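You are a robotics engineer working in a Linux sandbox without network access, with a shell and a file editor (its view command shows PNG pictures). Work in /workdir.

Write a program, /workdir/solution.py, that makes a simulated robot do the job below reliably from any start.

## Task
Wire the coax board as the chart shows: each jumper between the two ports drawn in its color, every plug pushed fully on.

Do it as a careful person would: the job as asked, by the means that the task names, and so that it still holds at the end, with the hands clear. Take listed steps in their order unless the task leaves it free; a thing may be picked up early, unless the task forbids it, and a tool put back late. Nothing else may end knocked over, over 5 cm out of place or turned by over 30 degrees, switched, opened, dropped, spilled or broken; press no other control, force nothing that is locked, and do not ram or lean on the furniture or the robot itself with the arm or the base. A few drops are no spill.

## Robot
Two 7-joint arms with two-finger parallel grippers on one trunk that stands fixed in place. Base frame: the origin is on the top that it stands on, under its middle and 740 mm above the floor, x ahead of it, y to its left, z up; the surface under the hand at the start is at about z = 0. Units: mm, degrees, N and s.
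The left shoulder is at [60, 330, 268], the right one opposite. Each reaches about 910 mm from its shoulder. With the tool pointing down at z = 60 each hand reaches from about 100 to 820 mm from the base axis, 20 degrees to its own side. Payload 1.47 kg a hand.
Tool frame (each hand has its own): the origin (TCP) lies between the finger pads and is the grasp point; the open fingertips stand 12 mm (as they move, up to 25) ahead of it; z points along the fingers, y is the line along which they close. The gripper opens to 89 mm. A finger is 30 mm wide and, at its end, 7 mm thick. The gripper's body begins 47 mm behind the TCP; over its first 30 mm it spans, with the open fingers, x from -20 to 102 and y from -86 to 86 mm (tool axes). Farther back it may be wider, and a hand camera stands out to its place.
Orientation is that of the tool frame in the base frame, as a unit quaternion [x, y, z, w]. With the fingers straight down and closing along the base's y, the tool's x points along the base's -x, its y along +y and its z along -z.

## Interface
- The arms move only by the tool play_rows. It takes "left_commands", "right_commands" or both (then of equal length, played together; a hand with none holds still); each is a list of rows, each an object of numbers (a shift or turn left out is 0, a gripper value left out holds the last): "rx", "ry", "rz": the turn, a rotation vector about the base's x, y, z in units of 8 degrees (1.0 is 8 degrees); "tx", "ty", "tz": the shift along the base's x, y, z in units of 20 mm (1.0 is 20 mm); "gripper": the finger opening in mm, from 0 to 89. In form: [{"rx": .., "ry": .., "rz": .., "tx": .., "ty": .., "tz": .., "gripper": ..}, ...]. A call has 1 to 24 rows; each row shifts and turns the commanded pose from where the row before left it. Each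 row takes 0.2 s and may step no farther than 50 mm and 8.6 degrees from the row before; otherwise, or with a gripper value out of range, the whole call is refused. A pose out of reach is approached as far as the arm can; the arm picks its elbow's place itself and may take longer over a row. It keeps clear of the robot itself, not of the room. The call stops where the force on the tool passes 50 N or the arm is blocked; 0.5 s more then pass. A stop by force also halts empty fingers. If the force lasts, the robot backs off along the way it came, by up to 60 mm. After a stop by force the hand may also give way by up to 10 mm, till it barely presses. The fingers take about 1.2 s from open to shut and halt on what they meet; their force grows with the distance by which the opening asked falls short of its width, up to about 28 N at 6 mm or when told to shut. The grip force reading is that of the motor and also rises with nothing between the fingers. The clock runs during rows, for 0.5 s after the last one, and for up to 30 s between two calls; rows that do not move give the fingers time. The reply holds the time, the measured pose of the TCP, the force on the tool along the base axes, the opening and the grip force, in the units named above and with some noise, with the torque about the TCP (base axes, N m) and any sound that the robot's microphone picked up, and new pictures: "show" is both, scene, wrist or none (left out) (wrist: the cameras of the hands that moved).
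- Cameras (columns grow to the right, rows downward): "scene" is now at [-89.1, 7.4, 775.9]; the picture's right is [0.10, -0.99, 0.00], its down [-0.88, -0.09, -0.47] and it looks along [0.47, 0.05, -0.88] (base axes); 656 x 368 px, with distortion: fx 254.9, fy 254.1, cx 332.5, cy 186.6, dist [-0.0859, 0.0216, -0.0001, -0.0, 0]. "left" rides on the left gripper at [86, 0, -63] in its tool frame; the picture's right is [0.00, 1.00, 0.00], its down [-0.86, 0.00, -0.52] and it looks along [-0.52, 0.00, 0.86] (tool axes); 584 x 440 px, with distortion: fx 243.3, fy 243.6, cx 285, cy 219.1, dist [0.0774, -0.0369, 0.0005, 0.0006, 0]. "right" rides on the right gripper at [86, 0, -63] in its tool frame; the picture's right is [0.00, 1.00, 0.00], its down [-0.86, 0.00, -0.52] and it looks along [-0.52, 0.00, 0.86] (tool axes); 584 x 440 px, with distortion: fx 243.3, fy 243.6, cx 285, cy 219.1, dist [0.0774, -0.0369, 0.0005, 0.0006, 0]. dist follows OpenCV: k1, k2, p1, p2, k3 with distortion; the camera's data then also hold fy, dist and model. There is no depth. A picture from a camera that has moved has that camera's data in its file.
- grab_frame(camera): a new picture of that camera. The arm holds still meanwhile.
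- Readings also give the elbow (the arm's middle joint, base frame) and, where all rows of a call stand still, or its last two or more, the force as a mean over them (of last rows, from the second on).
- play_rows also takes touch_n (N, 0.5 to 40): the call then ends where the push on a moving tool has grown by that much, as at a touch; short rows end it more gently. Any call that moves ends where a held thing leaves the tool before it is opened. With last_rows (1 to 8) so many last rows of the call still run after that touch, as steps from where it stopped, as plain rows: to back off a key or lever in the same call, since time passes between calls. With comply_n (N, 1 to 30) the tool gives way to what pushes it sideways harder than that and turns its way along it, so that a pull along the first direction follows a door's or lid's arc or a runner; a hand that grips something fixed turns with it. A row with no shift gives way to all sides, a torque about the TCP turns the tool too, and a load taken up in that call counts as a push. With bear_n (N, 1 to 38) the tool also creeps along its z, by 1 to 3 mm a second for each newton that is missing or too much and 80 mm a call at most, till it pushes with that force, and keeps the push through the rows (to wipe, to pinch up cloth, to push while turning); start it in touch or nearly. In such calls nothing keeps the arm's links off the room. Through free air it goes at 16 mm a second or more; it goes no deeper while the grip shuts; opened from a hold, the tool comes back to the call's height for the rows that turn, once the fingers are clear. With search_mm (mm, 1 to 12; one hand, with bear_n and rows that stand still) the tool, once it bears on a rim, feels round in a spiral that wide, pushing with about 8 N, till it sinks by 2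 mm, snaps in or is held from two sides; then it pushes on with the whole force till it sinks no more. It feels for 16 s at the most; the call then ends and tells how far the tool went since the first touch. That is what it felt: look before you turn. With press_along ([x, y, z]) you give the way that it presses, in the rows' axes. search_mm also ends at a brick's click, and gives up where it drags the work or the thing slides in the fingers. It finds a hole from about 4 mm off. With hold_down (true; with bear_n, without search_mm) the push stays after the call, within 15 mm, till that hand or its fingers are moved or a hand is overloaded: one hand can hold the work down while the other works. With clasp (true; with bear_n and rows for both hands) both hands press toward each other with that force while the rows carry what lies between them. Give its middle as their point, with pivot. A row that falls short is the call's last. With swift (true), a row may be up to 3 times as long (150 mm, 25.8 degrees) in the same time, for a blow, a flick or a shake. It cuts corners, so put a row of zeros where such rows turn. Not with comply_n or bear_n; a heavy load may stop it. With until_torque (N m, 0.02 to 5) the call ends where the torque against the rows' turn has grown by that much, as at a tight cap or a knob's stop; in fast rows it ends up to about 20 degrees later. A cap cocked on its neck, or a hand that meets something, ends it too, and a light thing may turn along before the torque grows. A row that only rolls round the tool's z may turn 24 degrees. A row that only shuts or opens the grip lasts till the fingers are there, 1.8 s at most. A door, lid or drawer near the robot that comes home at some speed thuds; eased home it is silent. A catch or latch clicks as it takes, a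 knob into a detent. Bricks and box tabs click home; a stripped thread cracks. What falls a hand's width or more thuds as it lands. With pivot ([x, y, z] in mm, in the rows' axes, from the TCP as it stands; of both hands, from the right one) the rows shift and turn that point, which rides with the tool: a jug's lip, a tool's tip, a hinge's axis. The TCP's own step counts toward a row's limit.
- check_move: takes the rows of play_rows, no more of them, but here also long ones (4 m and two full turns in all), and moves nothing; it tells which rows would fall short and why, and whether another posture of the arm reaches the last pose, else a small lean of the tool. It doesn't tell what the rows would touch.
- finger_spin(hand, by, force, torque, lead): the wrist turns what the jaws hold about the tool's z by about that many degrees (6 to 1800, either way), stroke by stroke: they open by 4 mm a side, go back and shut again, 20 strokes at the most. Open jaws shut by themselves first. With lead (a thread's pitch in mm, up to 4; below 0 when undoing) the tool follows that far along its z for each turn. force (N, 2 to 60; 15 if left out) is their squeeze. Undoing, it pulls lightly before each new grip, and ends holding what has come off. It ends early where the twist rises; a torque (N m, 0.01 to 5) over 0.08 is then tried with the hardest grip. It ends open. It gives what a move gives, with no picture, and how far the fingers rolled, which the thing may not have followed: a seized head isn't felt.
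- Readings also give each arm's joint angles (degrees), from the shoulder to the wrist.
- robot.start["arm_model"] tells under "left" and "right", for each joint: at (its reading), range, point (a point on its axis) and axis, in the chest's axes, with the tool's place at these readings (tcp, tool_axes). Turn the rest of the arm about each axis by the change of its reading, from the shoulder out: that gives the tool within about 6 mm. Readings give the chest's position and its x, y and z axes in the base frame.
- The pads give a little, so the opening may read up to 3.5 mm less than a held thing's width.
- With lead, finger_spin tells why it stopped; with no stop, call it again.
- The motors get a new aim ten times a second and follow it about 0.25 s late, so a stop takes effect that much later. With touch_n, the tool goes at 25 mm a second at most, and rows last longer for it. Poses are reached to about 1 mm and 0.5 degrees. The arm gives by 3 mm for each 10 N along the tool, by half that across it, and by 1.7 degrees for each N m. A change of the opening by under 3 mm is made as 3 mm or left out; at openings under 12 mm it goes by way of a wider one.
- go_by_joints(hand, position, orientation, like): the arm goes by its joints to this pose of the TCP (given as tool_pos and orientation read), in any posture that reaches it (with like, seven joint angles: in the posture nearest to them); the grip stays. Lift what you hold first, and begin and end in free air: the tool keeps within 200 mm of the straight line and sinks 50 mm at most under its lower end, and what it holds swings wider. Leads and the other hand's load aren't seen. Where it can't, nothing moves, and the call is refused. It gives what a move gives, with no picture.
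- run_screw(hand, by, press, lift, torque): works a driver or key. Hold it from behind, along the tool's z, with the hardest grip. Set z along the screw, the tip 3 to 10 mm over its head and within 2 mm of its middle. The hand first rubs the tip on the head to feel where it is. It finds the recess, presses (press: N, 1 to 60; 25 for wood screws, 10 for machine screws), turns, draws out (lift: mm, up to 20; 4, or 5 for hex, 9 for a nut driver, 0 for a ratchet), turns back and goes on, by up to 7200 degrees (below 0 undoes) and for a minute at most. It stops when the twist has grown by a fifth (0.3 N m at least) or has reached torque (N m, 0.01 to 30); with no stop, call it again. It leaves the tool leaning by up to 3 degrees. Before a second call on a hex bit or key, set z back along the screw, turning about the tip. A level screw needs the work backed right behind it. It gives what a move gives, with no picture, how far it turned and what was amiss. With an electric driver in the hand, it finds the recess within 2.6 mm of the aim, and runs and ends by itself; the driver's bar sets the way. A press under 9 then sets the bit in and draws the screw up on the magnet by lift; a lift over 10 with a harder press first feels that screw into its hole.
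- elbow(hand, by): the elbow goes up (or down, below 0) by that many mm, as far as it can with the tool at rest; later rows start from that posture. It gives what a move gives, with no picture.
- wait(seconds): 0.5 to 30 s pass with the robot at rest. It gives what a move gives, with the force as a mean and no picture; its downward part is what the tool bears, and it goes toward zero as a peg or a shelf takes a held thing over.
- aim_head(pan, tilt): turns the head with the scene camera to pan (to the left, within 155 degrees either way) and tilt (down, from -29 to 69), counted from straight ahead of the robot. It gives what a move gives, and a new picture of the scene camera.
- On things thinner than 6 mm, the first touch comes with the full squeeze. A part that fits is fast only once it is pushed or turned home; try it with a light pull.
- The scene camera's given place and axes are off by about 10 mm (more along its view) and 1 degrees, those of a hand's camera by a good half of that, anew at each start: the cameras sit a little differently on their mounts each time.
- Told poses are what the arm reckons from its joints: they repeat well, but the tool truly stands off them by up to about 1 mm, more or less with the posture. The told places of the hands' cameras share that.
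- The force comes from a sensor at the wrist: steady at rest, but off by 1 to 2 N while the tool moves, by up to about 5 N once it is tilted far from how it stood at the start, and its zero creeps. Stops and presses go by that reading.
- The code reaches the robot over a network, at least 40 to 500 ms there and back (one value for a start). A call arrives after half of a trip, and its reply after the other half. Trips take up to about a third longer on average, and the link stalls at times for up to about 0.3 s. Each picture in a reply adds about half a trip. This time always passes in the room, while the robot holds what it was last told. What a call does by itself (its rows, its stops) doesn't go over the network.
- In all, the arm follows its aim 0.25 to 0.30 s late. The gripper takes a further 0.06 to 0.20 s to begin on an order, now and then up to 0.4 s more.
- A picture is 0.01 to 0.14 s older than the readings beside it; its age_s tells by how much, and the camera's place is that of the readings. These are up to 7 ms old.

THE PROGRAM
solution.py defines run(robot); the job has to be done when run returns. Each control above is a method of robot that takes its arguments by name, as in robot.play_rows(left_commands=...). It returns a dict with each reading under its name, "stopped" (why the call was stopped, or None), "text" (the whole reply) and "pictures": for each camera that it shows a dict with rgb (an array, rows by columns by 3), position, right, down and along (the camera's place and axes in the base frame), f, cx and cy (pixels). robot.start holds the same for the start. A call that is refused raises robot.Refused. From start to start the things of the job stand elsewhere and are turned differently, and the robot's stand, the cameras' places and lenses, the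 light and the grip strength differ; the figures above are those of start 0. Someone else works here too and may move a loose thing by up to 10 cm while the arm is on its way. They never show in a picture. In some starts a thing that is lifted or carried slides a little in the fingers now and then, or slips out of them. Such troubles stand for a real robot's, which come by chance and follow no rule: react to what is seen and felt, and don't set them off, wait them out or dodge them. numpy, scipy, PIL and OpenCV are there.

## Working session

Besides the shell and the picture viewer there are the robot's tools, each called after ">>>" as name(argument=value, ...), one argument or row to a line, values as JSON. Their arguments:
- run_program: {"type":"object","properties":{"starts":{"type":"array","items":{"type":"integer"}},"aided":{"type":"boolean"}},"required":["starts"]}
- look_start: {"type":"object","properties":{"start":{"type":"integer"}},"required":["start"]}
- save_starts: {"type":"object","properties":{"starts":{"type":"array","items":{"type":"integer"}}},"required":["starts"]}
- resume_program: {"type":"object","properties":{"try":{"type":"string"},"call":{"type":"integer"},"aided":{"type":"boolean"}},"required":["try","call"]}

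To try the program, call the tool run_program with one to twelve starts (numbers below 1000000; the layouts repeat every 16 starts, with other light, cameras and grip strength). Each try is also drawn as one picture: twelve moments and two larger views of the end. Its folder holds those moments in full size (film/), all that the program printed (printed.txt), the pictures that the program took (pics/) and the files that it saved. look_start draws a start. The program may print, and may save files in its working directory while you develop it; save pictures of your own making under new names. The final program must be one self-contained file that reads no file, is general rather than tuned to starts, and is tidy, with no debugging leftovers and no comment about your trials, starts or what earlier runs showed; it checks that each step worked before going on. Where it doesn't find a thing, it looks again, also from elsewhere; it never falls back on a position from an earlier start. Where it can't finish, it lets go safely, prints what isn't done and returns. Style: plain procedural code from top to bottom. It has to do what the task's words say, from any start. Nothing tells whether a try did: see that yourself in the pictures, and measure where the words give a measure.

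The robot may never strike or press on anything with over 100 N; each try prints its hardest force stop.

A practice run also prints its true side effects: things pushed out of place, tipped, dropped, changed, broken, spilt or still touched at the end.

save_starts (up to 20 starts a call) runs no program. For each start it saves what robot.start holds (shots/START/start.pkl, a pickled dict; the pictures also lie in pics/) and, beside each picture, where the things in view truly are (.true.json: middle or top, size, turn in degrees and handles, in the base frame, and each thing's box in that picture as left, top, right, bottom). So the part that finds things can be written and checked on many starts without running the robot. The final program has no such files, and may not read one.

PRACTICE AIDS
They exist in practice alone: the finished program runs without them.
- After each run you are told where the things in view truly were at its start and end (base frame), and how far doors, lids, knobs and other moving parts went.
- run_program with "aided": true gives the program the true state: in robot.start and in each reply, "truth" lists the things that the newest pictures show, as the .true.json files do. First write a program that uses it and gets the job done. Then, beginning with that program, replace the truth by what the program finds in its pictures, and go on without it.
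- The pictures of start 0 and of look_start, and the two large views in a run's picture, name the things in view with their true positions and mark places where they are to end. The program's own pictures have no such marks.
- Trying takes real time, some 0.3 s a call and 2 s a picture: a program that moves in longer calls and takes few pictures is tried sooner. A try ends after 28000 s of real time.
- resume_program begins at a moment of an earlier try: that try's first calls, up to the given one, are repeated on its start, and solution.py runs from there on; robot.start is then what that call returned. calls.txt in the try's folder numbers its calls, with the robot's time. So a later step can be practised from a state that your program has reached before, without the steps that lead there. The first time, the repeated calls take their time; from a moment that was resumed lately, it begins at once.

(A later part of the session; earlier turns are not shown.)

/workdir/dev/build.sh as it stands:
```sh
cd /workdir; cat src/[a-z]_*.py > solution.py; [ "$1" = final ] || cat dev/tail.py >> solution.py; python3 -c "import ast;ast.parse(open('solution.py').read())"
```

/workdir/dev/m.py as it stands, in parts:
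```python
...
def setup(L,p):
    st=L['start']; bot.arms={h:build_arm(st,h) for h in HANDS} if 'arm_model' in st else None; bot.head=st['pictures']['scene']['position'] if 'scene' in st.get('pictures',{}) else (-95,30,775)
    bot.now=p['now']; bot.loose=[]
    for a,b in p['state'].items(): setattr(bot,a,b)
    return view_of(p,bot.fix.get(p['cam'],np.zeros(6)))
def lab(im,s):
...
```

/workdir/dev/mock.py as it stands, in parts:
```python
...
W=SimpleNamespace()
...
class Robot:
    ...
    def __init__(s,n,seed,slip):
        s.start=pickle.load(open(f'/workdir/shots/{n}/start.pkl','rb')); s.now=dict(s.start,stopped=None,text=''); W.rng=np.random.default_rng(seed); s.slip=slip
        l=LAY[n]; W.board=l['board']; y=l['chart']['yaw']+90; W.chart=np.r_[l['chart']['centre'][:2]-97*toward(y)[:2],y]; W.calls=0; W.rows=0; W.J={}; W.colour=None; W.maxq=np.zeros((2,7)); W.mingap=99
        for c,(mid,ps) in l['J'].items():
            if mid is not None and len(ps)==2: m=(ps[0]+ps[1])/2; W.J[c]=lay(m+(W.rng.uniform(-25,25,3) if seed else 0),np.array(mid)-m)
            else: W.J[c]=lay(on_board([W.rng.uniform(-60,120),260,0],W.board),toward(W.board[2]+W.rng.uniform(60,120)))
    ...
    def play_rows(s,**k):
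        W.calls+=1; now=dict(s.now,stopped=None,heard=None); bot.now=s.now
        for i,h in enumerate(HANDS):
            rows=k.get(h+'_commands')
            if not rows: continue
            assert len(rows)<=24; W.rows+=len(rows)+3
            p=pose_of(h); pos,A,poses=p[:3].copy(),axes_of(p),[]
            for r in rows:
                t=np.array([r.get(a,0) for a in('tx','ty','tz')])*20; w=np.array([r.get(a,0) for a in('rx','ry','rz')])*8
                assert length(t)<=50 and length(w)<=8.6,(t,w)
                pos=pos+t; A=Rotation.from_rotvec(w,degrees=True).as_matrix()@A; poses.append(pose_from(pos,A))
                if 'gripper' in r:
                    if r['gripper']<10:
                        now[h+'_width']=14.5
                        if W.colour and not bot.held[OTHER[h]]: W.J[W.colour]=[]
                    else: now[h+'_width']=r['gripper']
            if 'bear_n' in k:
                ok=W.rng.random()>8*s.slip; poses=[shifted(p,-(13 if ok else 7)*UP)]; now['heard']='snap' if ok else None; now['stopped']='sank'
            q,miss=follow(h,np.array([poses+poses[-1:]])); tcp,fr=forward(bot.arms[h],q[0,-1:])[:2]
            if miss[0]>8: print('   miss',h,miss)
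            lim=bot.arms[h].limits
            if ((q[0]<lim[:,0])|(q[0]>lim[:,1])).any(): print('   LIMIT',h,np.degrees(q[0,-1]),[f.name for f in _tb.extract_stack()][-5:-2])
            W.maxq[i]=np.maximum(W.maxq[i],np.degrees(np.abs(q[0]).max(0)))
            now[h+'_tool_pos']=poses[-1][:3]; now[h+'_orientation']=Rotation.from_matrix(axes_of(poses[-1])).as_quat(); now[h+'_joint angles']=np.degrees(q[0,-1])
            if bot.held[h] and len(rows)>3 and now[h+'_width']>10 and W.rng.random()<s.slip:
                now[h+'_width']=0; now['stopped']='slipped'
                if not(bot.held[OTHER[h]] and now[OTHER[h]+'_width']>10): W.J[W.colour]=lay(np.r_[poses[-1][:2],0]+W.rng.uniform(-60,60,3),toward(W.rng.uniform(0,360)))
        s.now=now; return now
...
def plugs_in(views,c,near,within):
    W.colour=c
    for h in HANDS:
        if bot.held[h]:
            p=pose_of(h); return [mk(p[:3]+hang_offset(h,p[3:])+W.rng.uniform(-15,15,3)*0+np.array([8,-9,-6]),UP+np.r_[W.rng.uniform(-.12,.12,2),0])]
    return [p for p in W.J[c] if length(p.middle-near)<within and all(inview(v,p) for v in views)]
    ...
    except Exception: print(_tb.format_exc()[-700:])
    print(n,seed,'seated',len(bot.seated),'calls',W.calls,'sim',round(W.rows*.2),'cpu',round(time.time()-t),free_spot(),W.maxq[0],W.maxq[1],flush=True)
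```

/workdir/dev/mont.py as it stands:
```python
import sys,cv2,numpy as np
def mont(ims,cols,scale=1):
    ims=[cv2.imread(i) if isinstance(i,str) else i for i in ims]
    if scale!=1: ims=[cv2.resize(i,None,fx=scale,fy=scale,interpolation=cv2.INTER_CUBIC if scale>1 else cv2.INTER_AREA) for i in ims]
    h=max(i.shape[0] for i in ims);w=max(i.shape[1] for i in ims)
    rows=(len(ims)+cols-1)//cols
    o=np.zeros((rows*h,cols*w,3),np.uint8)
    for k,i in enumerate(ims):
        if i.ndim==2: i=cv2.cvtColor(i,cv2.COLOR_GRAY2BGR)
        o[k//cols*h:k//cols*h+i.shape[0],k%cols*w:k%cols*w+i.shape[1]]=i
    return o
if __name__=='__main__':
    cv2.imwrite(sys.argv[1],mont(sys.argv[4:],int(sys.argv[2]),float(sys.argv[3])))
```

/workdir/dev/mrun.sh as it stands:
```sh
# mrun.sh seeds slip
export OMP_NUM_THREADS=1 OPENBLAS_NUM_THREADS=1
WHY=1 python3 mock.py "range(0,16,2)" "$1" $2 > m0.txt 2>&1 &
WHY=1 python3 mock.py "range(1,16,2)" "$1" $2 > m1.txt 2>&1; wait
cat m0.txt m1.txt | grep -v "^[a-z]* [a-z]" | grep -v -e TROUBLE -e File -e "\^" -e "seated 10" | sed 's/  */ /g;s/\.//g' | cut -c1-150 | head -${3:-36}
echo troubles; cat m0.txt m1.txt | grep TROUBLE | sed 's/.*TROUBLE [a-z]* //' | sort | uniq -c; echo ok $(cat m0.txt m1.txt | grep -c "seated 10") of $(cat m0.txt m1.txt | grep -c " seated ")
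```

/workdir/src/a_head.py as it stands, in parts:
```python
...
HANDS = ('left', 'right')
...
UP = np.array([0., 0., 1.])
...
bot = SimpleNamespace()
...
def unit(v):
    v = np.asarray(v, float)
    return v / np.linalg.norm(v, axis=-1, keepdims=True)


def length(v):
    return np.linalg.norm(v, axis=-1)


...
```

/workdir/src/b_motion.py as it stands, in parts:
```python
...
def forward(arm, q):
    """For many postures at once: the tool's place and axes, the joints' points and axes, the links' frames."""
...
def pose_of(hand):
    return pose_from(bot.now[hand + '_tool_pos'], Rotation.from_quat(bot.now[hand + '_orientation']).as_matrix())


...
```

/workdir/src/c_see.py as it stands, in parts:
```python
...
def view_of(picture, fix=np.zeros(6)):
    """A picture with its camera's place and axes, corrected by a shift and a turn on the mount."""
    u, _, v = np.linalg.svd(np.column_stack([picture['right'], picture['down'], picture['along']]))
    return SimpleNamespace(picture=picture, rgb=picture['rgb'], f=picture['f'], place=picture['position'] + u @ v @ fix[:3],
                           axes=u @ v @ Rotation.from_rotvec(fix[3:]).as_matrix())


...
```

```bash
cd /workdir/dev; cat > mock_extra.py <<'E'
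import os
cable_above=lambda v,l,p: p.mouth+42*p.axis+np.arange(15)[:,None]*12*unit(p.axis+UP)+np.outer(np.sin(np.arange(15)/5),np.r_[W.rng.uniform(-45,45,2),0])*(os.environ.get('BOW','1')=='1')
finger_room=lambda *a:(0,np.zeros(3))
port_pixel=lambda *a:None
if os.environ.get('WHY'):
    _plan,_follow,_bg=plan,follow,body_gaps
    def follow(hand,paths):
        q,miss=_follow(hand,paths); W.F.append((hand,q,miss,paths)); return q,miss
    def body_gaps(hand,q,*a):
        g=_bg(hand,q,*a)
        if len(g)>12: W.G.append((hand,g))
        return g
    W.F=[];W.G=[];W.said=0
    def plan(*a,**k):
        W.F=[];W.G=[]
        try: return _plan(*a,**k)
        except Trouble as t:
            if W.said!=id(W.rng) and _tb.extract_stack()[-3].name not in ('look_at','look_twice'):
                W.said=id(W.rng); print('WHY',t,[f.name for f in _tb.extract_stack()][-3:-1])
                for h in HANDS: print('  ',h,pose_of(h),np.array(bot.now[h+'_joint angles']))
                for h,q,miss,paths in W.F[:len(a[0])]:
                    lim=bot.arms[h].limits; sp=np.degrees(np.minimum(q-lim[:,0],lim[:,1]-q)).min(1)
                    ok=(miss<4)&(sp>12).all(1)
                    print('  ',h,'n',len(q),'ok',ok.sum(),'miss',(miss>4).sum(),'limit hits',(sp<12).sum(0),end=' ')
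                    k=(miss+(12-sp).clip(0).sum(1)).argmin(); e=length(forward(bot.arms[h],q[k])[0]-paths[k,:,:3]); st=e.argmax() if miss[k]>4 else np.minimum(q[k]-lim[:,0],lim[:,1]-q[k]).min(1).argmin(); print(round(miss[k]),st,len(e),paths[k,st],np.degrees(q[k,st]))
                for h,g in W.G[-len(a[0]):]:
                    n=W.F[-1][1].shape[1]
                    if len(g)%n: continue
                    g=g.reshape(-1,n,g.shape[-1]); k=g.min((1,2)).argmax(); st,b=np.unravel_index(g[k].argmin(),g[k].shape)
                    print('  ',h,'gaps n',len(g),'best',g[k].min().round(),'step',st,'/',n,'ball',b)
            raise
E
sed -i "s/len(bot.seated)/sum(bot.plugged.values())/; s/UP+np.r_\[W.rng.uniform(-.12,.12,2),0\]/UP+np.r_[W.rng.normal(0,.17,2),0]/; s/W.rng.uniform(-15,15,3)\*0+np.array(\[8,-9,-6\])/W.off/; s/W.mingap=99/W.mingap=99; W.off=W.rng.uniform(-18,18,3)/" mock.py
python3 - <<'E'
s=open('m.py').read()
s=s.replace("    return view_of(p,bot.fix.get","    if 'seated' in p['state']: bot.plugged=dict.fromkeys(bot.seated,True); bot.wiring=dict(orange=[6,12],white=[3,4],red=[2,8],blue=[1,11],green=[0,9])\n    for h in (bot.held or {}).values():\n        if h and not hasattr(h,'along'): h.along=18\n    return view_of(p,bot.fix.get")
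open('m.py','w').write(s)
E
export OMP_NUM_THREADS=1; time WHY=1 python3 mock.py "[1]" "[0]" 0 v | cut -c1-170 | grep -v elbow | head -50
```

```text
    4 board 1 [318. 242.   0.] [318. 242.   0.]
    5 chart 1 [490. 202.  -4.] {'orange': [6, 12], 'white': [3, 4], 'red': [2, 8], 'blue': [1, 11], 'green': [0, 9]}
    10 cal [318. 242.   0.] [0. 0. 0.] [0. 0. 0.]
    18 cal [318. 242.   0.] [0. 0. 0.] [0. 0. 0.]
    24 close orange [(array([136., -18.,   7.]), array([-0., -1.,  0.]), 0.9, 0.95), (array([181., -27.,   7.]), array([-0., -1.,  0.]), 0.9, 0.95)]
    25 pregrasp 18 78.5815529218009 0 [0. 0. 0.] 0.9 0.95 (0, array([0., 0., 0.]))
    28 picked 0.0 14.5 0.2
    35 hang left [ 308. -118.   70.] [ 323. -205.  395.  -80.   25.    0.] [(array([ 313., -126.,   53.]), array([-0., -0.,  1.]), 0.9, 0.95)]
    35 near 80 0.19795472919940948
    36 hang3 [0. 0. 0.] [-0. -0.  1.] 0.9 0.95
    38 took 14.5 0.1
    44 hang right [ 308. -118.   70.] [319. -55. 356.  80.  25.   0.] [(array([ 313., -126.,   53.]), array([-0., -0.,  1.]), 0.9, 0.95)]
    44 near -65 1.1354809469646878
    45 hang3 [0. 0. 0.] [-0. -0.  1.] 0.9 0.95
    47 took 14.5 0.2
    48 ports [388. 388.  74.  35.  38.   0.] [257. 390.  74. -65.  38.   0.]
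    53 push left 28 5 [382. 384.  41.] [35. 37.  0.] 14.5 snap 
    55 push right 28 5 [254. 396.  41.] [-65.  37.   0.] 14.5 snap 
    70 close white [(array([339., 493.,   7.]), array([0., 1., 0.]), 0.9, 0.95), (array([299., 516.,   7.]), array([0., 1., 0.]), 0.9, 0.95)]
    72 pregrasp 18 60.5971789944163 0 [0. 0. 0.] 0.9 0.95 (0, array([0., 0., 0.]))
    75 picked 0.0 14.5 0.1
    82 hang right [ 308. -118.   70.] [ 323.  -31.  395. -100.  -25.    0.] [(array([ 313., -126.,   53.]), array([0., 0., 1.]), 0.9, 0.95)]
    82 near -65 0.22317972696489757
    83 hang3 [0. 0. 0.] [0. 0. 1.] 0.9 0.95
    85 took 14.5 0.2
    92 hang left [ 308. -118.   70.] [ 319. -181.  356.  -80.   25.    0.] [(array([ 313., -126.,   53.]), array([-0.,  0.,  1.]), 0.9, 0.95)]
    92 near 50 0.7215195563104417
    93 hang3 [0. 0. 0.] [-0.  0.  1.] 0.9 0.95
    95 took 14.5 0.1
    96 ports [257. 313.  74.  65.  38.   0.] [259. 214.  74. -50.  38.   0.]
    100 push left 28 5 [254. 306.  41.] [65. 37.  0.] 14.5 snap 
    102 push right 28 5 [254. 219.  41.] [-50.  37.   0.] 14.5 snap 
    115 close red [(array([283., 509.,   7.]), array([-0.,  1.,  0.]), 0.9, 0.95), (array([239., 495.,   7.]), array([-0.,  1.,  0.]), 0.9, 0.95)]
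    116 pregrasp 18 108.79621435201634 0 [0. 0. 0.] 0.9 0.95 (0, array([0., 0., 0.]))
    119 picked 0.0 14.5 0.1
    125 hang right [ 308. -118.   70.] [ 323.  -31.  395. -100.  -25.    0.] [(array([ 313., -126.,   53.]), array([-0., -0.,  1.]), 0.9, 0.95)]
    125 near -5 3.818971263037788
    126 hang3 [0. 0. 0.] [-0. -0.  1.] 0.9 0.95
    128 took 14.5 0.2
    136 hang left [ 308. -118.   70.] [ 319. -181.  356.  -80.   25.   -0.] [(array([ 313., -126.,   53.]), array([0., 0., 1.]), 0.9, 0.95)]
    136 near 65 0.22317972696489757
    137 hang3 [0. 0. 0.] [0. 0. 1.] 0.9 0.95
    139 took 14.5 0.1
    140 ports [387. 142.  74.  50.  38.   0.] [257. 169.  74. -65.  38.   0.]
    144 push left 28 5 [382. 136.  41.] [50. 37.  0.] 14.5 snap 
    146 push right 28 5 [254. 175.  41.] [-65.  37.  -0.] 14.5 snap 
    163 close blue [(array([348.,   3.,   7.]), array([-0., -1.,  0.]), 0.9, 0.95), (array([389., -17.,   7.]), array([-0., -1.,  0.]), 0.9, 0.95)]
    164 pregrasp 18 -115.82895746552028 0 [0. 0. 0.] 0.9 0.95 (0, array([0., 0., 0.]))
    167 picked 0.0 14.5 0.1
    172 hang right [ 308. -118.   70.] [ 323.  -31.  395. -100.  -25.    0.] [(array([ 313., -126.,   53.]), array([ 0., -0.,  1.]), 0.9, 0.95)]
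real	0m27.052s
user	0m24.708s
sys	0m2.204s
```

```bash
cd /workdir/dev; time sh mrun.sh "[0,1]" 0
```

```text
All jumpers are wired as the chart shows
All jumpers are wired as the chart shows
All jumpers are wired as the chart shows
All jumpers are wired as the chart shows
All jumpers are wired as the chart shows
All jumpers are wired as the chart shows
 miss left [9]
All jumpers are wired as the chart shows
All jumpers are wired as the chart shows
All jumpers are wired as the chart shows
All jumpers are wired as the chart shows
 miss left [34]
All jumpers are wired as the chart shows
All jumpers are wired as the chart shows
 miss left [16]
All jumpers are wired as the chart shows
All jumpers are wired as the chart shows
All jumpers are wired as the chart shows
All jumpers are wired as the chart shows
All jumpers are wired as the chart shows
 miss left [28]
All jumpers are wired as the chart shows
All jumpers are wired as the chart shows
 miss left [36]
 miss left [10]
All jumpers are wired as the chart shows
WHY there is no clear way for the arm ['pick_at', 'reach']
 left [137 111 125 180 -10 0] [ 39 -41 25 166 29 61 -138]
 right [ 370 -443 420 -70 0 0] [-20 -26 -0 110 0 96 50]
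 left n 105 ok 32 miss 28 limit hits [ 1 27 0 56 0 9 24] 0 28 49 [138 99 120 189 -4 0] [ 39 -44 33 167 31 57 -125]
 left gaps n 25 best -30 step 79 / 82 ball 0
 27 pick left ine 376, in plan
Trouble: there is no clear way for the arm

All jumpers are wired as the chart shows
All jumpers are wired as the chart shows
troubles
ok 32 of 32
real	6m25.657s
user	11m36.869s
sys	0m52.370s
```

```bash
cd /workdir/dev; sed -i "s/print('   miss',h,miss)/print('   miss',h,miss,p,poses[-1],np.degrees(q[0,-1]),[f.name for f in _tb.extract_stack()][-6:-3])/; " mock.py; sed -i 's/grep -v -e TROUBLE/grep -v -e "^All jumpers" -e TROUBLE/' mrun.sh; grep -A1 -h "miss left" m0.txt m1.txt | head -0; grep -h -A2 "miss left" m0.txt m1.txt | grep seated | cut -c1-20; cd ..; sh dev/build.sh
```

```text
6 0 seated 10 calls 
10 0 seated 10 calls
12 0 seated 10 calls
1 1 seated 10 calls 
3 1 seated 10 calls 
```

```bash
cd /workdir/dev; export OMP_NUM_THREADS=1; (python3 mock.py "[6,10]" "[0]" 0 | grep miss)& python3 mock.py "[12]" "[0]" 0 | grep miss;  python3 mock.py "[1]" "[1]" 0 | grep miss; wait
```

```text
   miss left [16.] [337. -39. 213.  65.  30.  -0.] [360. -84.  94.  40.  36.   7.] [ -6.  42.  55. 107.   1.  58.  81.] ['wire', 'take_hanging', 'near_hanging']
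   miss left [28.] [322. -41. 213.  80.  30.   0.] [359. -67.  98.  37.  36.   3.] [-96. -37. 126. 109.  62.  83.  39.] ['wire', 'take_hanging', 'near_hanging']
   miss left [9.] [ 314. -118.   70.   21.   24.    2.] [317. -47. 356.  80.  25.   0.] [-22. -32.  52. 117.  50.  80.  99.] ['go_on', 'wire', 'let_hang']
   miss left [34.] [343. -51. 213.  65.  30.  -0.] [360. -82.  92.  64.  50.  21.] [-12.  47.  55. 111.  17.  55.  80.] ['wire', 'take_hanging', 'near_hanging']
```

```bash
cd /workdir/dev; export OMP_NUM_THREADS=1; sed -i "s/if miss\[0\]>8: print(/if miss[0]>8 and os.environ.get('MISS'): print(np.c_[np.array(poses),np.degrees(q[0,:-1])]); sys.exit()\n            if miss[0]>8: print(/" mock.py; MISS=1 python3 mock.py "[12]" "[0]" 0
```

```text
[[339. -41. 209.  64.  30.  -0. -35. -16.  71. 129.  52.  62.  73.]
 [345. -45. 200.  60.  30.  -0. -41.  -8.  79. 127.  46.  59.  73.]
 [354. -50. 186.  55.  30.  -0. -30.  10.  73. 125.  27.  51.  80.]
 [362. -58. 167.  49.  31.   1. -23.  21.  68. 121.  15.  51.  83.]
 [361. -68. 139.  45.  33.   3. -15.  30.  62. 117.   8.  52.  83.]
 [361. -77. 115.  42.  34.   5. -10.  37.  58. 112.   4.  55.  82.]
 [360. -82. 100.  40.  35.   7.  -7.  41.  55. 109.   2.  57.  81.]
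 [360. -84.  94.  40.  36.   7.  -6.  42.  55. 107.   1.  58.  81.]]
```

```bash
cd /workdir; ls; wc -l src/*.py solution.py; cat src/a_head.py src/b_motion.py
```

```text
dev
pics
runs
shots
solution.py
src
start0
    95 src/a_head.py
   382 src/b_motion.py
   204 src/c_see.py
   177 src/d_plug.py
    87 src/f_survey.py
   139 src/g_pick.py
   186 src/h_hand.py
   157 src/i_push.py
    70 src/z_run.py
  1529 solution.py
  3026 total
"""Wires the coax board as its chart shows.

One hand lifts a jumper by a plug, so that the other plug hangs mouth down. The second hand takes
that plug, the first lets go and takes its own end again in the same way. Both hands then carry
the plugs to their ports and push them on till they snap.

A pose is (x, y, z, yaw, tilt, side) in mm and degrees: yaw is the bearing of the hand camera from
the fingers, tilt leans the wrist toward that bearing, side leans it across.
"""
from types import SimpleNamespace

import cv2
import numpy as np
from scipy.optimize import least_squares
from scipy.spatial.transform import Rotation

HANDS = ('left', 'right')
OTHER = {'left': 'right', 'right': 'left'}
UP = np.array([0., 0., 1.])
CAMERA = np.array([86., 0., -63.])

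# The board in its own frame (x toward the chart, y to the left): the tops of the ports, and the
# devices as x range, y range and brightness.
PORT_NAMES = ('splitter 3', 'splitter 2', 'splitter 1', 'splitter IN', 'amplifier OUT', 'amplifier TEST',
              'amplifier IN', 'PORCH', 'OFFICE', 'BED', 'KITCHEN', 'DEN', 'LINE')
PORTS = np.array([(-64, y, 50) for y in (-155, -111, -67, -23, 64.3, 109.3, 154.4)]
                 + [(64.4, y, 50) for y in (-152.7, -105.7, -58.4, -11.4, 35.6, 142)])
DEVICES = ((-101, -33, -178, 0, .6), (-103, -29, 37, 178, 0), (26, 96, -180, 59, 1), (27, 96, 100, 179, .5))
DEVICE_TOP = 37

# The chart leans back and draws the board nearly to scale. Its darker fields, as ranges across and up the sheet.
CHART_LEAN = 30
CHART_PORTS = np.c_[.5 - .965 * PORTS[:, 1], 159.5 + .82 * PORTS[:, 0]]
CHART_FIELDS = ((-176, -35, 75, 135), (1, 176, 76, 134), (-58, 175, 182, 239), (-174, -97, 182, 239),
                (-190, 190, 277, 297), (-165, 165, 12, 42))

# Colours as (log red/green, log blue/green) in white light.
TINTS = {'orange': (.6, -.56), 'red': (.9, 0), 'blue': (-.39, .54), 'green': (-.53, -.38), 'white': (0, 0)}

# A plug's radius along its axis, from the mouth: metal sleeve, coloured boot, cone, cable.
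SLEEVE = 11.5
PROFILE = ((0, 30, 38, 38.1), (7.4, 7.4, 3.5, 2.25))
SEATED_Z = 40
FIRST_PUSH = 28

# Two hands that hold the plugs of one jumper keep within this distance.
TETHER = 260

# For pushing on, a plug is held with the hand tilted so far, and with its mouth at this point of the tool frame.
HOLD_TILT = 38
HOLD_MOUTH = np.array([15.7, 0, 31.5])
HOLD_AXIS = -np.array([np.sin(np.radians(HOLD_TILT)), 0, np.cos(np.radians(HOLD_TILT))])

bot = SimpleNamespace()


class Trouble(Exception):
    """A step did not work."""


def unit(v):
    v = np.asarray(v, float)
    return v / np.linalg.norm(v, axis=-1, keepdims=True)


def length(v):
    return np.linalg.norm(v, axis=-1)


def bearing(v):
    return np.degrees(np.arctan2(v[1], v[0]))


def toward(degrees):
    return np.array([np.cos(np.radians(degrees)), np.sin(np.radians(degrees)), 0])


def about_z(degrees):
    return Rotation.from_euler('z', degrees, degrees=True).as_matrix()


def wrap(degrees):
    return (degrees + 180) % 360 - 180


def on_board(points, board=None):
    """Takes points from the board's frame to the base frame."""
    x, y, yaw = bot.board if board is None else board
    return np.asarray(points, float) @ about_z(yaw).T + [x, y, 0]


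def in_board(points):
    return (np.asarray(points, float) - [*bot.board[:2], 0]) @ about_z(bot.board[2])


# ---------------------------------------------------------------- the arms and what they may hit

def build_arm(start, hand):
    """The joints of an arm, and balls that cover its links."""
    model = start['arm_model'][hand]
    chest, origin = np.array(start['chest axes']).T, np.array(start['chest position'])
    w = unit(np.array(model['axis']) @ chest.T)
    p = np.array(model['point']) @ chest.T + origin
    cross = np.array([np.cross(np.eye(3), axis) for axis in w])
    upper, fore = unit(p[2] - p[1]), w[4] * np.sign(w[4] @ (p[3] - p[4]))
    aside = w * np.sign(w[0, 2])
    links = [
        [(*p[0, :2], z, r) for z, r in ((0, 66), (55, 57), (105, 57), (155, 57), (210, 58), (265, 60))],
        [(*(p[1] + upper * d + aside[1] * s), r) for d, s, r in ((0, 78, 63), (70, 78, 63), (135, 55, 63), (190, 0, 58))],
        [(*(p[2] - upper * 25), 56), (*p[3], 58)],
        [(*(p[3] - aside[3] * 70), 56), (*(p[4] + fore * 280 - aside[3] * 45), 60), (*(p[4] + fore * 215), 55)],
        [(*(p[4] + fore * d + aside[5] * s), r) for d, s, r in ((150, 0, 54), (80, -25, 58), (0, -55, 52))],
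        [(*(p[4] + aside[5] * 10), 52)]]
    limits = np.radians(model['range'])
    limits[5, 0] = 0  # the wrist is never to be bent the other way
    return SimpleNamespace(
        at=np.radians(model['at']), limits=limits, points=p, axes=w, cross=cross,
        cross2=cross @ cross, links=[np.array(balls) for balls in links], tcp=chest @ model['tcp'] + origin,
        frame=Rotation.from_matrix(chest @ np.array(model['tool_axes']).T).as_matrix())


def hand_balls(width):
    """Balls over the hand in its tool frame; the first eight are its fingers."""
    tip, y = 25.5 - 13.5 * (width / 89) ** 2, width / 2
    half = [(-11, y + 4, tip - 5, 5), (11, y + 4, tip - 5, 5), (-8, y + 7, tip - 21, 9), (8, y + 7, tip - 21, 9),
            (0, y + 13, -22, 17), (0, y + 22, -45, 18), (5, 16, -68, 31), (3, 16, -100, 35), (92, 10, -81, 21)]
    middle = [(0, 0, -135, 43), (0, 0, -175, 43), (0, 0, -212, 45), (0, 0, -250, 49), (-40, 0, -100, 28),
              (62, 0, -106, 14)]
    return np.array([(x, s * y, z, r) for x, y, z, r in half for s in (-1, 1)] + middle, float)


def forward(arm, q):
    """For many postures at once: the tool's place and axes, the joints' points and axes, the links' frames."""
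    frame, shift = np.broadcast_to(np.eye(3), (len(q), 3, 3)), np.zeros((len(q), 3))
    points, axes, links = [], [], []
    for j, angle in enumerate((q - arm.at).T[..., None, None]):
        points.append(frame @ arm.points[j] + shift)
        axes.append(frame @ arm.axes[j])
        frame = frame @ (np.eye(3) + np.sin(angle) * arm.cross[j] + (1 - np.cos(angle)) * arm.cross2[j])
        shift = points[j] - frame @ arm.points[j]
        links.append((frame, shift))
    return frame @ arm.tcp + shift, frame @ arm.frame, np.stack(points, 1), np.stack(axes, 1), links


def body_balls(hand, q, width):
    """Centres and radii of the balls of a hand and then of its arm, for many postures."""
    arm, own = bot.arms[hand], hand_balls(width)
    tcp, frame, _, _, links = forward(arm, q)
    parts = [(own, (frame, tcp)), *zip(arm.links, links)]
    centres = [balls[:, :3] @ axes.transpose(0, 2, 1) + shift[:, None] for balls, (axes, shift) in parts]
    return np.concatenate(centres, 1), np.concatenate([balls[:, 3] for balls, _ in parts])


def axes_of(poses):
    poses = np.asarray(poses, float)
    turns = Rotation.from_euler('ZYX', poses[..., 3:].reshape(-1, 3), degrees=True).as_matrix()
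    return turns.reshape(*poses.shape[:-1], 3, 3) * [1, -1, -1]


def pose_from(place, axes):
    return np.r_[place, Rotation.from_matrix(axes * [1, -1, -1]).as_euler('ZYX', degrees=True)]


def pose_of(hand):
    return pose_from(bot.now[hand + '_tool_pos'], Rotation.from_quat(bot.now[hand + '_orientation']).as_matrix())


def joints_of(hand):
    return np.radians(bot.now[hand + '_joint angles'])


def pose_with(point, place, angles):
    """The pose with these angles that puts a point of the tool frame at a place."""
    return np.r_[place - axes_of([0, 0, 0, *angles]) @ point, angles]


def shifted(pose, by):
    return np.r_[pose[:3] + by, pose[3:]]


def backed(pose, by):
    return shifted(pose, -by * axes_of(pose)[:, 2])


def follow(hand, paths):
    """The postures that the arm takes along each path, and how far it misses the path."""
    arm = bot.arms[hand]
    q, postures, miss = np.tile(joints_of(hand), (len(paths), 1)), [], np.zeros(len(paths))
    for poses, wanted in zip(paths.swapaxes(0, 1), axes_of(paths).swapaxes(0, 1)):
        for _ in range(3):
            tcp, frame, points, axes, _ = forward(arm, q)
            turn = np.cross(frame, wanted, axis=1).sum(2) / 2
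            error = np.c_[(poses[:, :3] - tcp) / 300, turn]
            jacobian = np.concatenate([np.cross(axes, tcp[:, None] - points) / 300, axes], 2)
            normal = jacobian.transpose(0, 2, 1) @ jacobian + 2e-3 * np.eye(6)
            q = q + np.clip((jacobian @ np.linalg.solve(normal, error[..., None]))[..., 0], -.4, .4)
        miss = np.maximum(miss, 300 * length(error))
        postures.append(q)
    return np.stack(postures, 1), miss


def room():
    """What stands on the table: boxes as (middle, axes, half sizes), and balls."""
    head = np.array(bot.head)
    balls = [(0, 0, 25, 55), (0, 0, 80, 52), (52, 0, 92, 33), (-45, 0, 92, 38), (*head, 90)]
    balls += [(*(head * [k, k, 1] * [1, 1, k] + [15, 0, 0]), 42) for k in np.arange(.17, .95, .07)]
    boxes = []
    if bot.board is not None:
        axes = about_z(bot.board[2])
        boxes += [(on_board([0, 0, 0]), axes, (125, 200, 14)), (on_board([600, 0, 0]), axes, (200, 2000, 2000))]
        boxes += [(on_board([(x0 + x1) / 2, (y0 + y1) / 2, 0]), axes, ((x1 - x0) / 2, (y1 - y0) / 2, DEVICE_TOP))
                  for x0, x1, y0, y1, _ in DEVICES]
        balls += [(*top[:2], 43, 7) for top in on_board(PORTS)]
        balls += [(*top[:2], z, 9) for top in on_board(PORTS[list(bot.plugged)]) for z in (55, 68, 82)]
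    if bot.chart is not None:
        foot, axes = chart_frame(bot.chart)
        boxes.append((foot + axes @ [0, 150, -70], axes, (215, 162, 75)))
    elif bot.board is not None:
        boxes.append((on_board([400, 0, 0]), about_z(bot.board[2]), (240, 500, 275)))
    else:
        boxes.append((np.array([750, 150, 0]), np.eye(3), (600, 700, 275)))
    return boxes, np.array(balls + bot.loose, float)


def ball_gaps(centres, radii, others, other_radii):
    """For each ball, the gap to the nearest of the others."""
    a, b = centres.astype(np.float32), others.astype(np.float32)
    square = (a * a).sum(-1)[..., None] + (b * b).sum(-1)[..., None, :] - 2 * a @ b.swapaxes(-1, -2)
    return (np.sqrt(square.clip(0)) - other_radii.astype(np.float32)).min(-1) - radii


def room_gaps(centres, radii):
    boxes, balls = room()
    gaps = ball_gaps(centres, radii, balls[:, :3], balls[:, 3])
    for middle, axes, half in boxes:
        beyond = np.abs((centres - middle) @ axes) - half
        gaps = np.minimum(gaps, length(beyond.clip(0)) + beyond.max(-1).clip(None, 0) - radii)
    return gaps


def body_gaps(hand, q, width, alone=False):
    """The free room round each ball of a hand and its arm, for many postures; alone leaves the other arm out."""
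    centres, radii = body_balls(hand, q, width)
    count, other = len(hand_balls(width)), OTHER[hand]
    gaps = room_gaps(centres, radii)
    gaps[:, 8:] = np.minimum(gaps[:, 8:], centres[:, 8:, 2] - radii[8:])
    if not alone:
        others = body_balls(other, joints_of(other)[None], bot.now[other + '_width'])
        gaps = np.minimum(gaps, ball_gaps(centres, radii, *others) - 6)
    trunk, far = slice(count, count + 10), np.r_[:count, -3:0]
    gaps[:, far] = np.minimum(gaps[:, far], ball_gaps(centres[:, far], radii[far], centres[:, trunk], radii[trunk]))
    gaps[:, count:count + 6] = 99
    return gaps


def crowding(gaps, at_start):
    """The cost of the gaps along each way; it is endless where something would be hit."""
    cost = np.exp(-gaps.min(1).clip(0) / 12).sum(1) + .3 * np.exp(-gaps.clip(0) / 25).sum(2).mean(1)
    return np.where((gaps < np.minimum(at_start - 4, 0)).any((1, 2)), np.inf, cost)


def snagging(paths, width):
    """The cost of going through the arches of the wired jumpers, most of all sideways."""
    wired = [on_board(PORTS[ports]) for ports in bot.wiring.values() if set(ports) <= set(bot.plugged)]
    if not wired:
        return 0
    arches, balls = np.array([a + k * (b - a) + 35 * UP for a, b in wired for k in (.15, .5, .85)]), hand_balls(width)[:18]
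    centres = paths[..., None, :3] + balls[:, :3] @ axes_of(paths).swapaxes(-1, -2)
    depth = (-ball_gaps(centres, balls[:, 3], arches, np.array(85))).clip(0, 50)
    return (depth[:, 1:] * length(np.diff(centres[..., :2], axis=1))).max(2).sum(1) / 400 + .03 * depth.max((1, 2))


def spread(corners, counts):
    """Poses along the straight stretches between corners, so many on each."""
    stretches = [corners[..., k, None, :] + np.linspace(0, 1, n + 1)[1:, None] * np.diff(corners, axis=-2)[..., k, None, :]
                 for k, n in enumerate(counts)]
    return np.concatenate(stretches, -2)


def steps_in(corners, mm, degrees):
    """How many steps of at most that size each stretch needs."""
    change = np.diff(corners, axis=-2)
    return np.maximum(length(change[..., :3]) / mm, length(change[..., 3:]) / degrees)


def candidates(hand, options, free, scale):
    """A hand's options with their free poses varied by so much, and with the wrist wound either way."""
    index = bot.random.integers(len(options), size=200) if scale else np.arange(len(options))
    costs, poses = (np.array(part, float)[index] for part in zip(*options))
    poses[:, list(free)] += scale * bot.random.uniform((-70, -70, -10, -35, -15, -8), (70, 70, 40, 35, 15, 8), (len(index), len(free), 6))
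    now = pose_of(hand)
    poses = np.concatenate([np.tile(now, (len(poses), 1, 1)), poses], 1)
    poses[..., 3] = np.unwrap(poses[..., 3], period=360)
    first = (np.abs(poses[..., 3] - now[3]) > 15).argmax(1)
    turn = poses[np.arange(len(poses)), first, 3] - now[3]
    other_way = poses.copy()
    other_way[..., 3] -= 360 * np.sign(turn)[:, None] * (np.arange(poses.shape[1]) >= first[:, None])
    poses, source = np.concatenate([poses, other_way[first > 0]]), np.r_[:len(poses), np.flatnonzero(first > 0)]
    costs = costs[source] + 4 * min(bot.attempt, 3) * bot.random.random(len(source))
    return cheapest(SimpleNamespace(index=index[source], corners=poses, cost=np.where(ends_in_range(hand, poses), costs, np.inf)))


def cheapest(ways, count=None):
    """The ways that can be gone, the cheapest first."""
    order = np.argsort(ways.cost)[:np.isfinite(ways.cost).sum()][:count]
    if not len(order):
        raise Trouble('there is no clear way for the arm')
    return SimpleNamespace(**{name: values[order] for name, values in vars(ways).items()})


def ends_in_range(hand, corners):
    """Leaves out ways that would plainly wind the last joint past its stop."""
    arm = bot.arms[hand]
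    offset = spread(corners, [4] * (corners.shape[1] - 1))[..., :2] - arm.points[0, :2]
    swing = np.degrees(np.unwrap(np.arctan2(offset[..., 1], offset[..., 0])))[:, 3::4]
    swing -= bearing(corners[0, 0, :2] - arm.points[0, :2])
    sense = np.sign(arm.axes[6] @ arm.frame[:, 2])
    last = bot.now[hand + '_joint angles'][6] + sense * (swing - (corners[:, 1:, 3] - corners[:, :1, 3]))
    return (np.abs(last) < 235).all(1)


def weigh(hand, ways, counts, width, hanging, alone):
    """Keeps the ways that one arm can follow without hitting anything, the easiest and roomiest first."""
    limits, begin = bot.arms[hand].limits, joints_of(hand)
    ways.paths = spread(ways.corners, counts)
    ways.q, miss = follow(hand, ways.paths)
    spare = np.degrees(np.minimum(ways.q - limits[:, 0], limits[:, 1] - ways.q))
    needed = np.minimum(12, np.degrees(np.minimum(begin - limits[:, 0], limits[:, 1] - begin)) - 3)
    ways.cost += np.where((miss > 4) | (spare < needed).any((1, 2)), np.inf, 0)
    ways.cost += 3 * np.exp(-spare.min(1).clip(0) / 15).sum(1) + .06 * np.abs(np.diff(ways.q, axis=1)).sum((1, 2))
    ways.cost += .15 * (ways.q[:, -1, [2, 4]] ** 2).sum(1) + 4 * (np.abs(ways.q[..., 2]).max(1) / 1.5) ** 4
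    ways = cheapest(ways, 150)
    gaps = body_gaps(hand, ways.q.reshape(-1, 7), width, alone).reshape(*ways.q.shape[:2], -1)
    ways.cost += crowding(gaps, body_gaps(hand, begin[None], width, alone)) + snagging(ways.paths, width)
    if hanging:
        ends = np.r_[0, counts.cumsum()]
        cable = ways.paths[:, ends[hanging[0]]:ends[hanging[1]], None, :3] - np.outer([90, 160, 230, 300], UP)
        other, radii = body_balls(OTHER[hand], joints_of(OTHER[hand])[None], 89)
        free = np.minimum(room_gaps(cable, 0), ball_gaps(cable, 0, other[0], radii))
        ways.cost += 6 * np.exp(-free.min((1, 2)).clip(0) / 40)
    return cheapest(ways, 60)


def pair_up(left, right, width):
    """The best two ways on which the hands, joined by a jumper, neither meet nor stretch it."""
    def gaps(q_left, q_right):
        return ball_gaps(*body_balls('left', q_left.reshape(-1, 7), width), *body_balls('right', q_right.reshape(-1, 7), width)) - 6

    apart = length(left.paths[:, None, :, :3] - right.paths[:, :, :3])
    tether = np.maximum(TETHER, 10 + np.maximum(apart[..., -1], length(pose_of('left')[:3] - pose_of('right')[:3])))
    cost = np.where((apart.max(2) < tether) & (apart.min(2) > 40), left.cost[:, None] + right.cost, np.inf)
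    pairs = cheapest(SimpleNamespace(cost=cost.ravel(), index=np.argwhere(cost == cost)), 1200).index
    for i, j in (pairs[k:k + 60].T for k in range(0, len(pairs), 60)):
        between = gaps(left.q[i], right.q[j]).reshape(len(i), apart.shape[2], -1)
        total = cost[i, j] + 2 * crowding(between, gaps(joints_of('left'), joints_of('right')))
        if np.isfinite(total.min()):
            return {'left': i[total.argmin()], 'right': j[total.argmin()]}
    raise Trouble('the hands are in each other\'s way')


def plan(options, width=None, hanging=None, free=()):
    """Picks for one hand, or for both, the best of its options, each a cost and a list of poses.

    Where none works, the poses with the free numbers are varied. hanging is the stretch of poses in which
    a cable dangles. Returns, by hand, the option's number, and its poses from the present one on.
    """
    for scale in (0, .5, 1, 1, 1.5, 2, 2) if free else (0,):
        try:
            ways = {hand: candidates(hand, options[hand], free, scale) for hand in options}
            counts = np.ceil(np.max([steps_in(w.corners, 45, 15).max(0) for w in ways.values()], 0) + .01).astype(int)
            ways = {hand: weigh(hand, ways[hand], counts, width or bot.now[hand + '_width'], hanging, len(ways) > 1) for hand in ways}
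            best = pair_up(ways['left'], ways['right'], width or 15) if len(ways) > 1 else dict.fromkeys(ways, 0)
            return {hand: ways[hand].index[k] for hand, k in best.items()}, {hand: ways[hand].corners[k] for hand, k in best.items()}
        except Trouble as trouble:
            reason = str(trouble)
    raise Trouble(reason)


def play(rows, **settings):
    bot.now = bot.robot.play_rows(**{hand + '_commands': r for hand, r in rows.items()}, **settings)
    return bot.now


def rows_through(hand, poses):
    poses = np.vstack([pose_of(hand), poses])
    axes = axes_of(poses)
    turns = Rotation.from_matrix(axes[1:] @ axes[:-1].transpose(0, 2, 1)).as_rotvec(degrees=True)
    values = np.c_[np.diff(poses[:, :3], axis=0) / 20, turns / 8]
    return [dict(zip(('tx', 'ty', 'tz', 'rx', 'ry', 'rz'), row)) for row in values.tolist()]


def travel(corners, speed=45, width=None):
    """Leads the hands along their poses, in eased stages, and checks that they get there."""
    effort = np.r_[0, np.max([steps_in(c, speed, 7.5) for c in corners.values()], 0).cumsum()]
    effort += np.arange(len(effort)) * 1e-6
    stages = np.linspace(0, effort[-1], int(effort[-1] / 15) + 2)
    for begin, end in zip(stages, stages[1:]):
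        count = int((end - begin) * np.pi / 2) + 1 + (end - begin < 14)
        marks = begin + (end - begin) * (1 - np.cos(np.linspace(0, np.pi, count + 1)[1:])) / 2
        rows, goals = {}, {}
        for hand, c in corners.items():
            poses = np.column_stack([np.interp(np.r_[begin, marks], effort, column) for column in c.T])
            behind = pose_of(hand) - poses[0]
            behind[3:] = wrap(behind[3:])
            poses += np.linspace(1, 0, len(poses))[:, None] * behind
            rows[hand], goals[hand] = rows_through(hand, poses[1:]), poses[-1]
            if width and begin == 0:
                rows[hand][0]['gripper'] = width
        if play(rows)['stopped']:
            raise Trouble('the arm was stopped: ' + str(bot.now['stopped']))
        for hand, goal in goals.items():
            off = pose_of(hand) - goal
            if length(off[:3]) > 12 or length(wrap(off[3:])) > 5:
                raise Trouble('the ' + hand + ' hand fell short')


def move(hand, *poses, speed=25, width=None):
    """A short straight move whose way is known to be clear."""
    corners = np.vstack([pose_of(hand), *poses])
    corners[:, 3] = np.unwrap(corners[:, 3], period=360)
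    travel({hand: corners}, speed, width)


def round_base(hand, places, height, radius):
    """Three places at one height that lead from over one place round the arm's base to over another."""
    base = bot.arms[hand].points[0] * [1, 1, 0]
    first, last = (place[:3] * [1, 1, 0] - base for place in places)
    return [base + unit(way) * np.clip(length(way), radius, 800 - .75 * height) + height * UP for way in (first, (first + last) / 2, last)]


def ways_to(hand, pose):
    """Four corners each of a direct way to a pose and of two that rise and swing out first."""
    now = pose_of(hand)
    ways = [[now, now, now, pose]]
    for height, radius in ((max(now[2], pose[2]) + 40, 0), (max(now[2], pose[2], 400), 330)):
        first, middle, last = round_base(hand, (now, pose), height, radius)
        ways.append([np.r_[first, now[3], now[4] * (radius == 0), 0], np.r_[middle, now[3], 0, 0],
                     np.r_[last, pose[3], pose[4] * (radius == 0), 0], pose])
    return ways


def raise_elbow(hand):
    """Takes out the sideways swing that the elbow gathers on its ways, if the hand is in free air."""
    arm, now, q = bot.arms[hand], pose_of(hand), joints_of(hand)
    if abs(q[2]) < .3 or now[2] < 200:
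        return

    def errors(joints):
        tcp, frame = forward(arm, joints[None])[:2]
        return np.r_[(tcp[0] - now[:3]) / 300, (frame[0] - axes_of(now)).ravel(), joints[2] / 10]

    guess = np.r_[wrap(np.degrees(q[0] + q[2])) * np.pi / 180, q[1] * np.cos(q[2]), 0, q[3], 0, q[5:]]
    low, high = arm.limits[:, 0] + .15, arm.limits[:, 1] - .15
    upright = least_squares(errors, guess.clip(low + .01, high - .01), bounds=(low, high), max_nfev=30).x
    gaps = body_gaps(hand, np.linspace(q, upright, 12), bot.now[hand + '_width'])
    if (gaps >= np.minimum(gaps[0] - 4, 15)).all():
        try:
            bot.now = bot.robot.go_by_joints(hand=hand, position=list(bot.now[hand + '_tool_pos']), like=np.degrees(upright).tolist(),
                                             orientation=list(bot.now[hand + '_orientation']))
            note('elbow', hand, np.degrees(q).round(), np.degrees(upright - joints_of(hand)).round())
        except bot.robot.Refused:
            bot.now = bot.robot.elbow(hand=hand, by=200)


def reach(hand, options, width=None):
    """Takes a hand to the first pose of the best option, whose number it returns; the other poses are only checked."""
    raise_elbow(hand)
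    ways = [(cost, way + poses[1:]) for cost, poses in options for way in ways_to(hand, poses[0])]
    index, corners = plan({hand: ways}, width, free=(0, 1, 2))
    travel({hand: corners[hand][:5]}, width=width)
    return index[hand] // 3


def grip(hand, width):
    return play({hand: [{'gripper': width}]})[hand + '_width']
```

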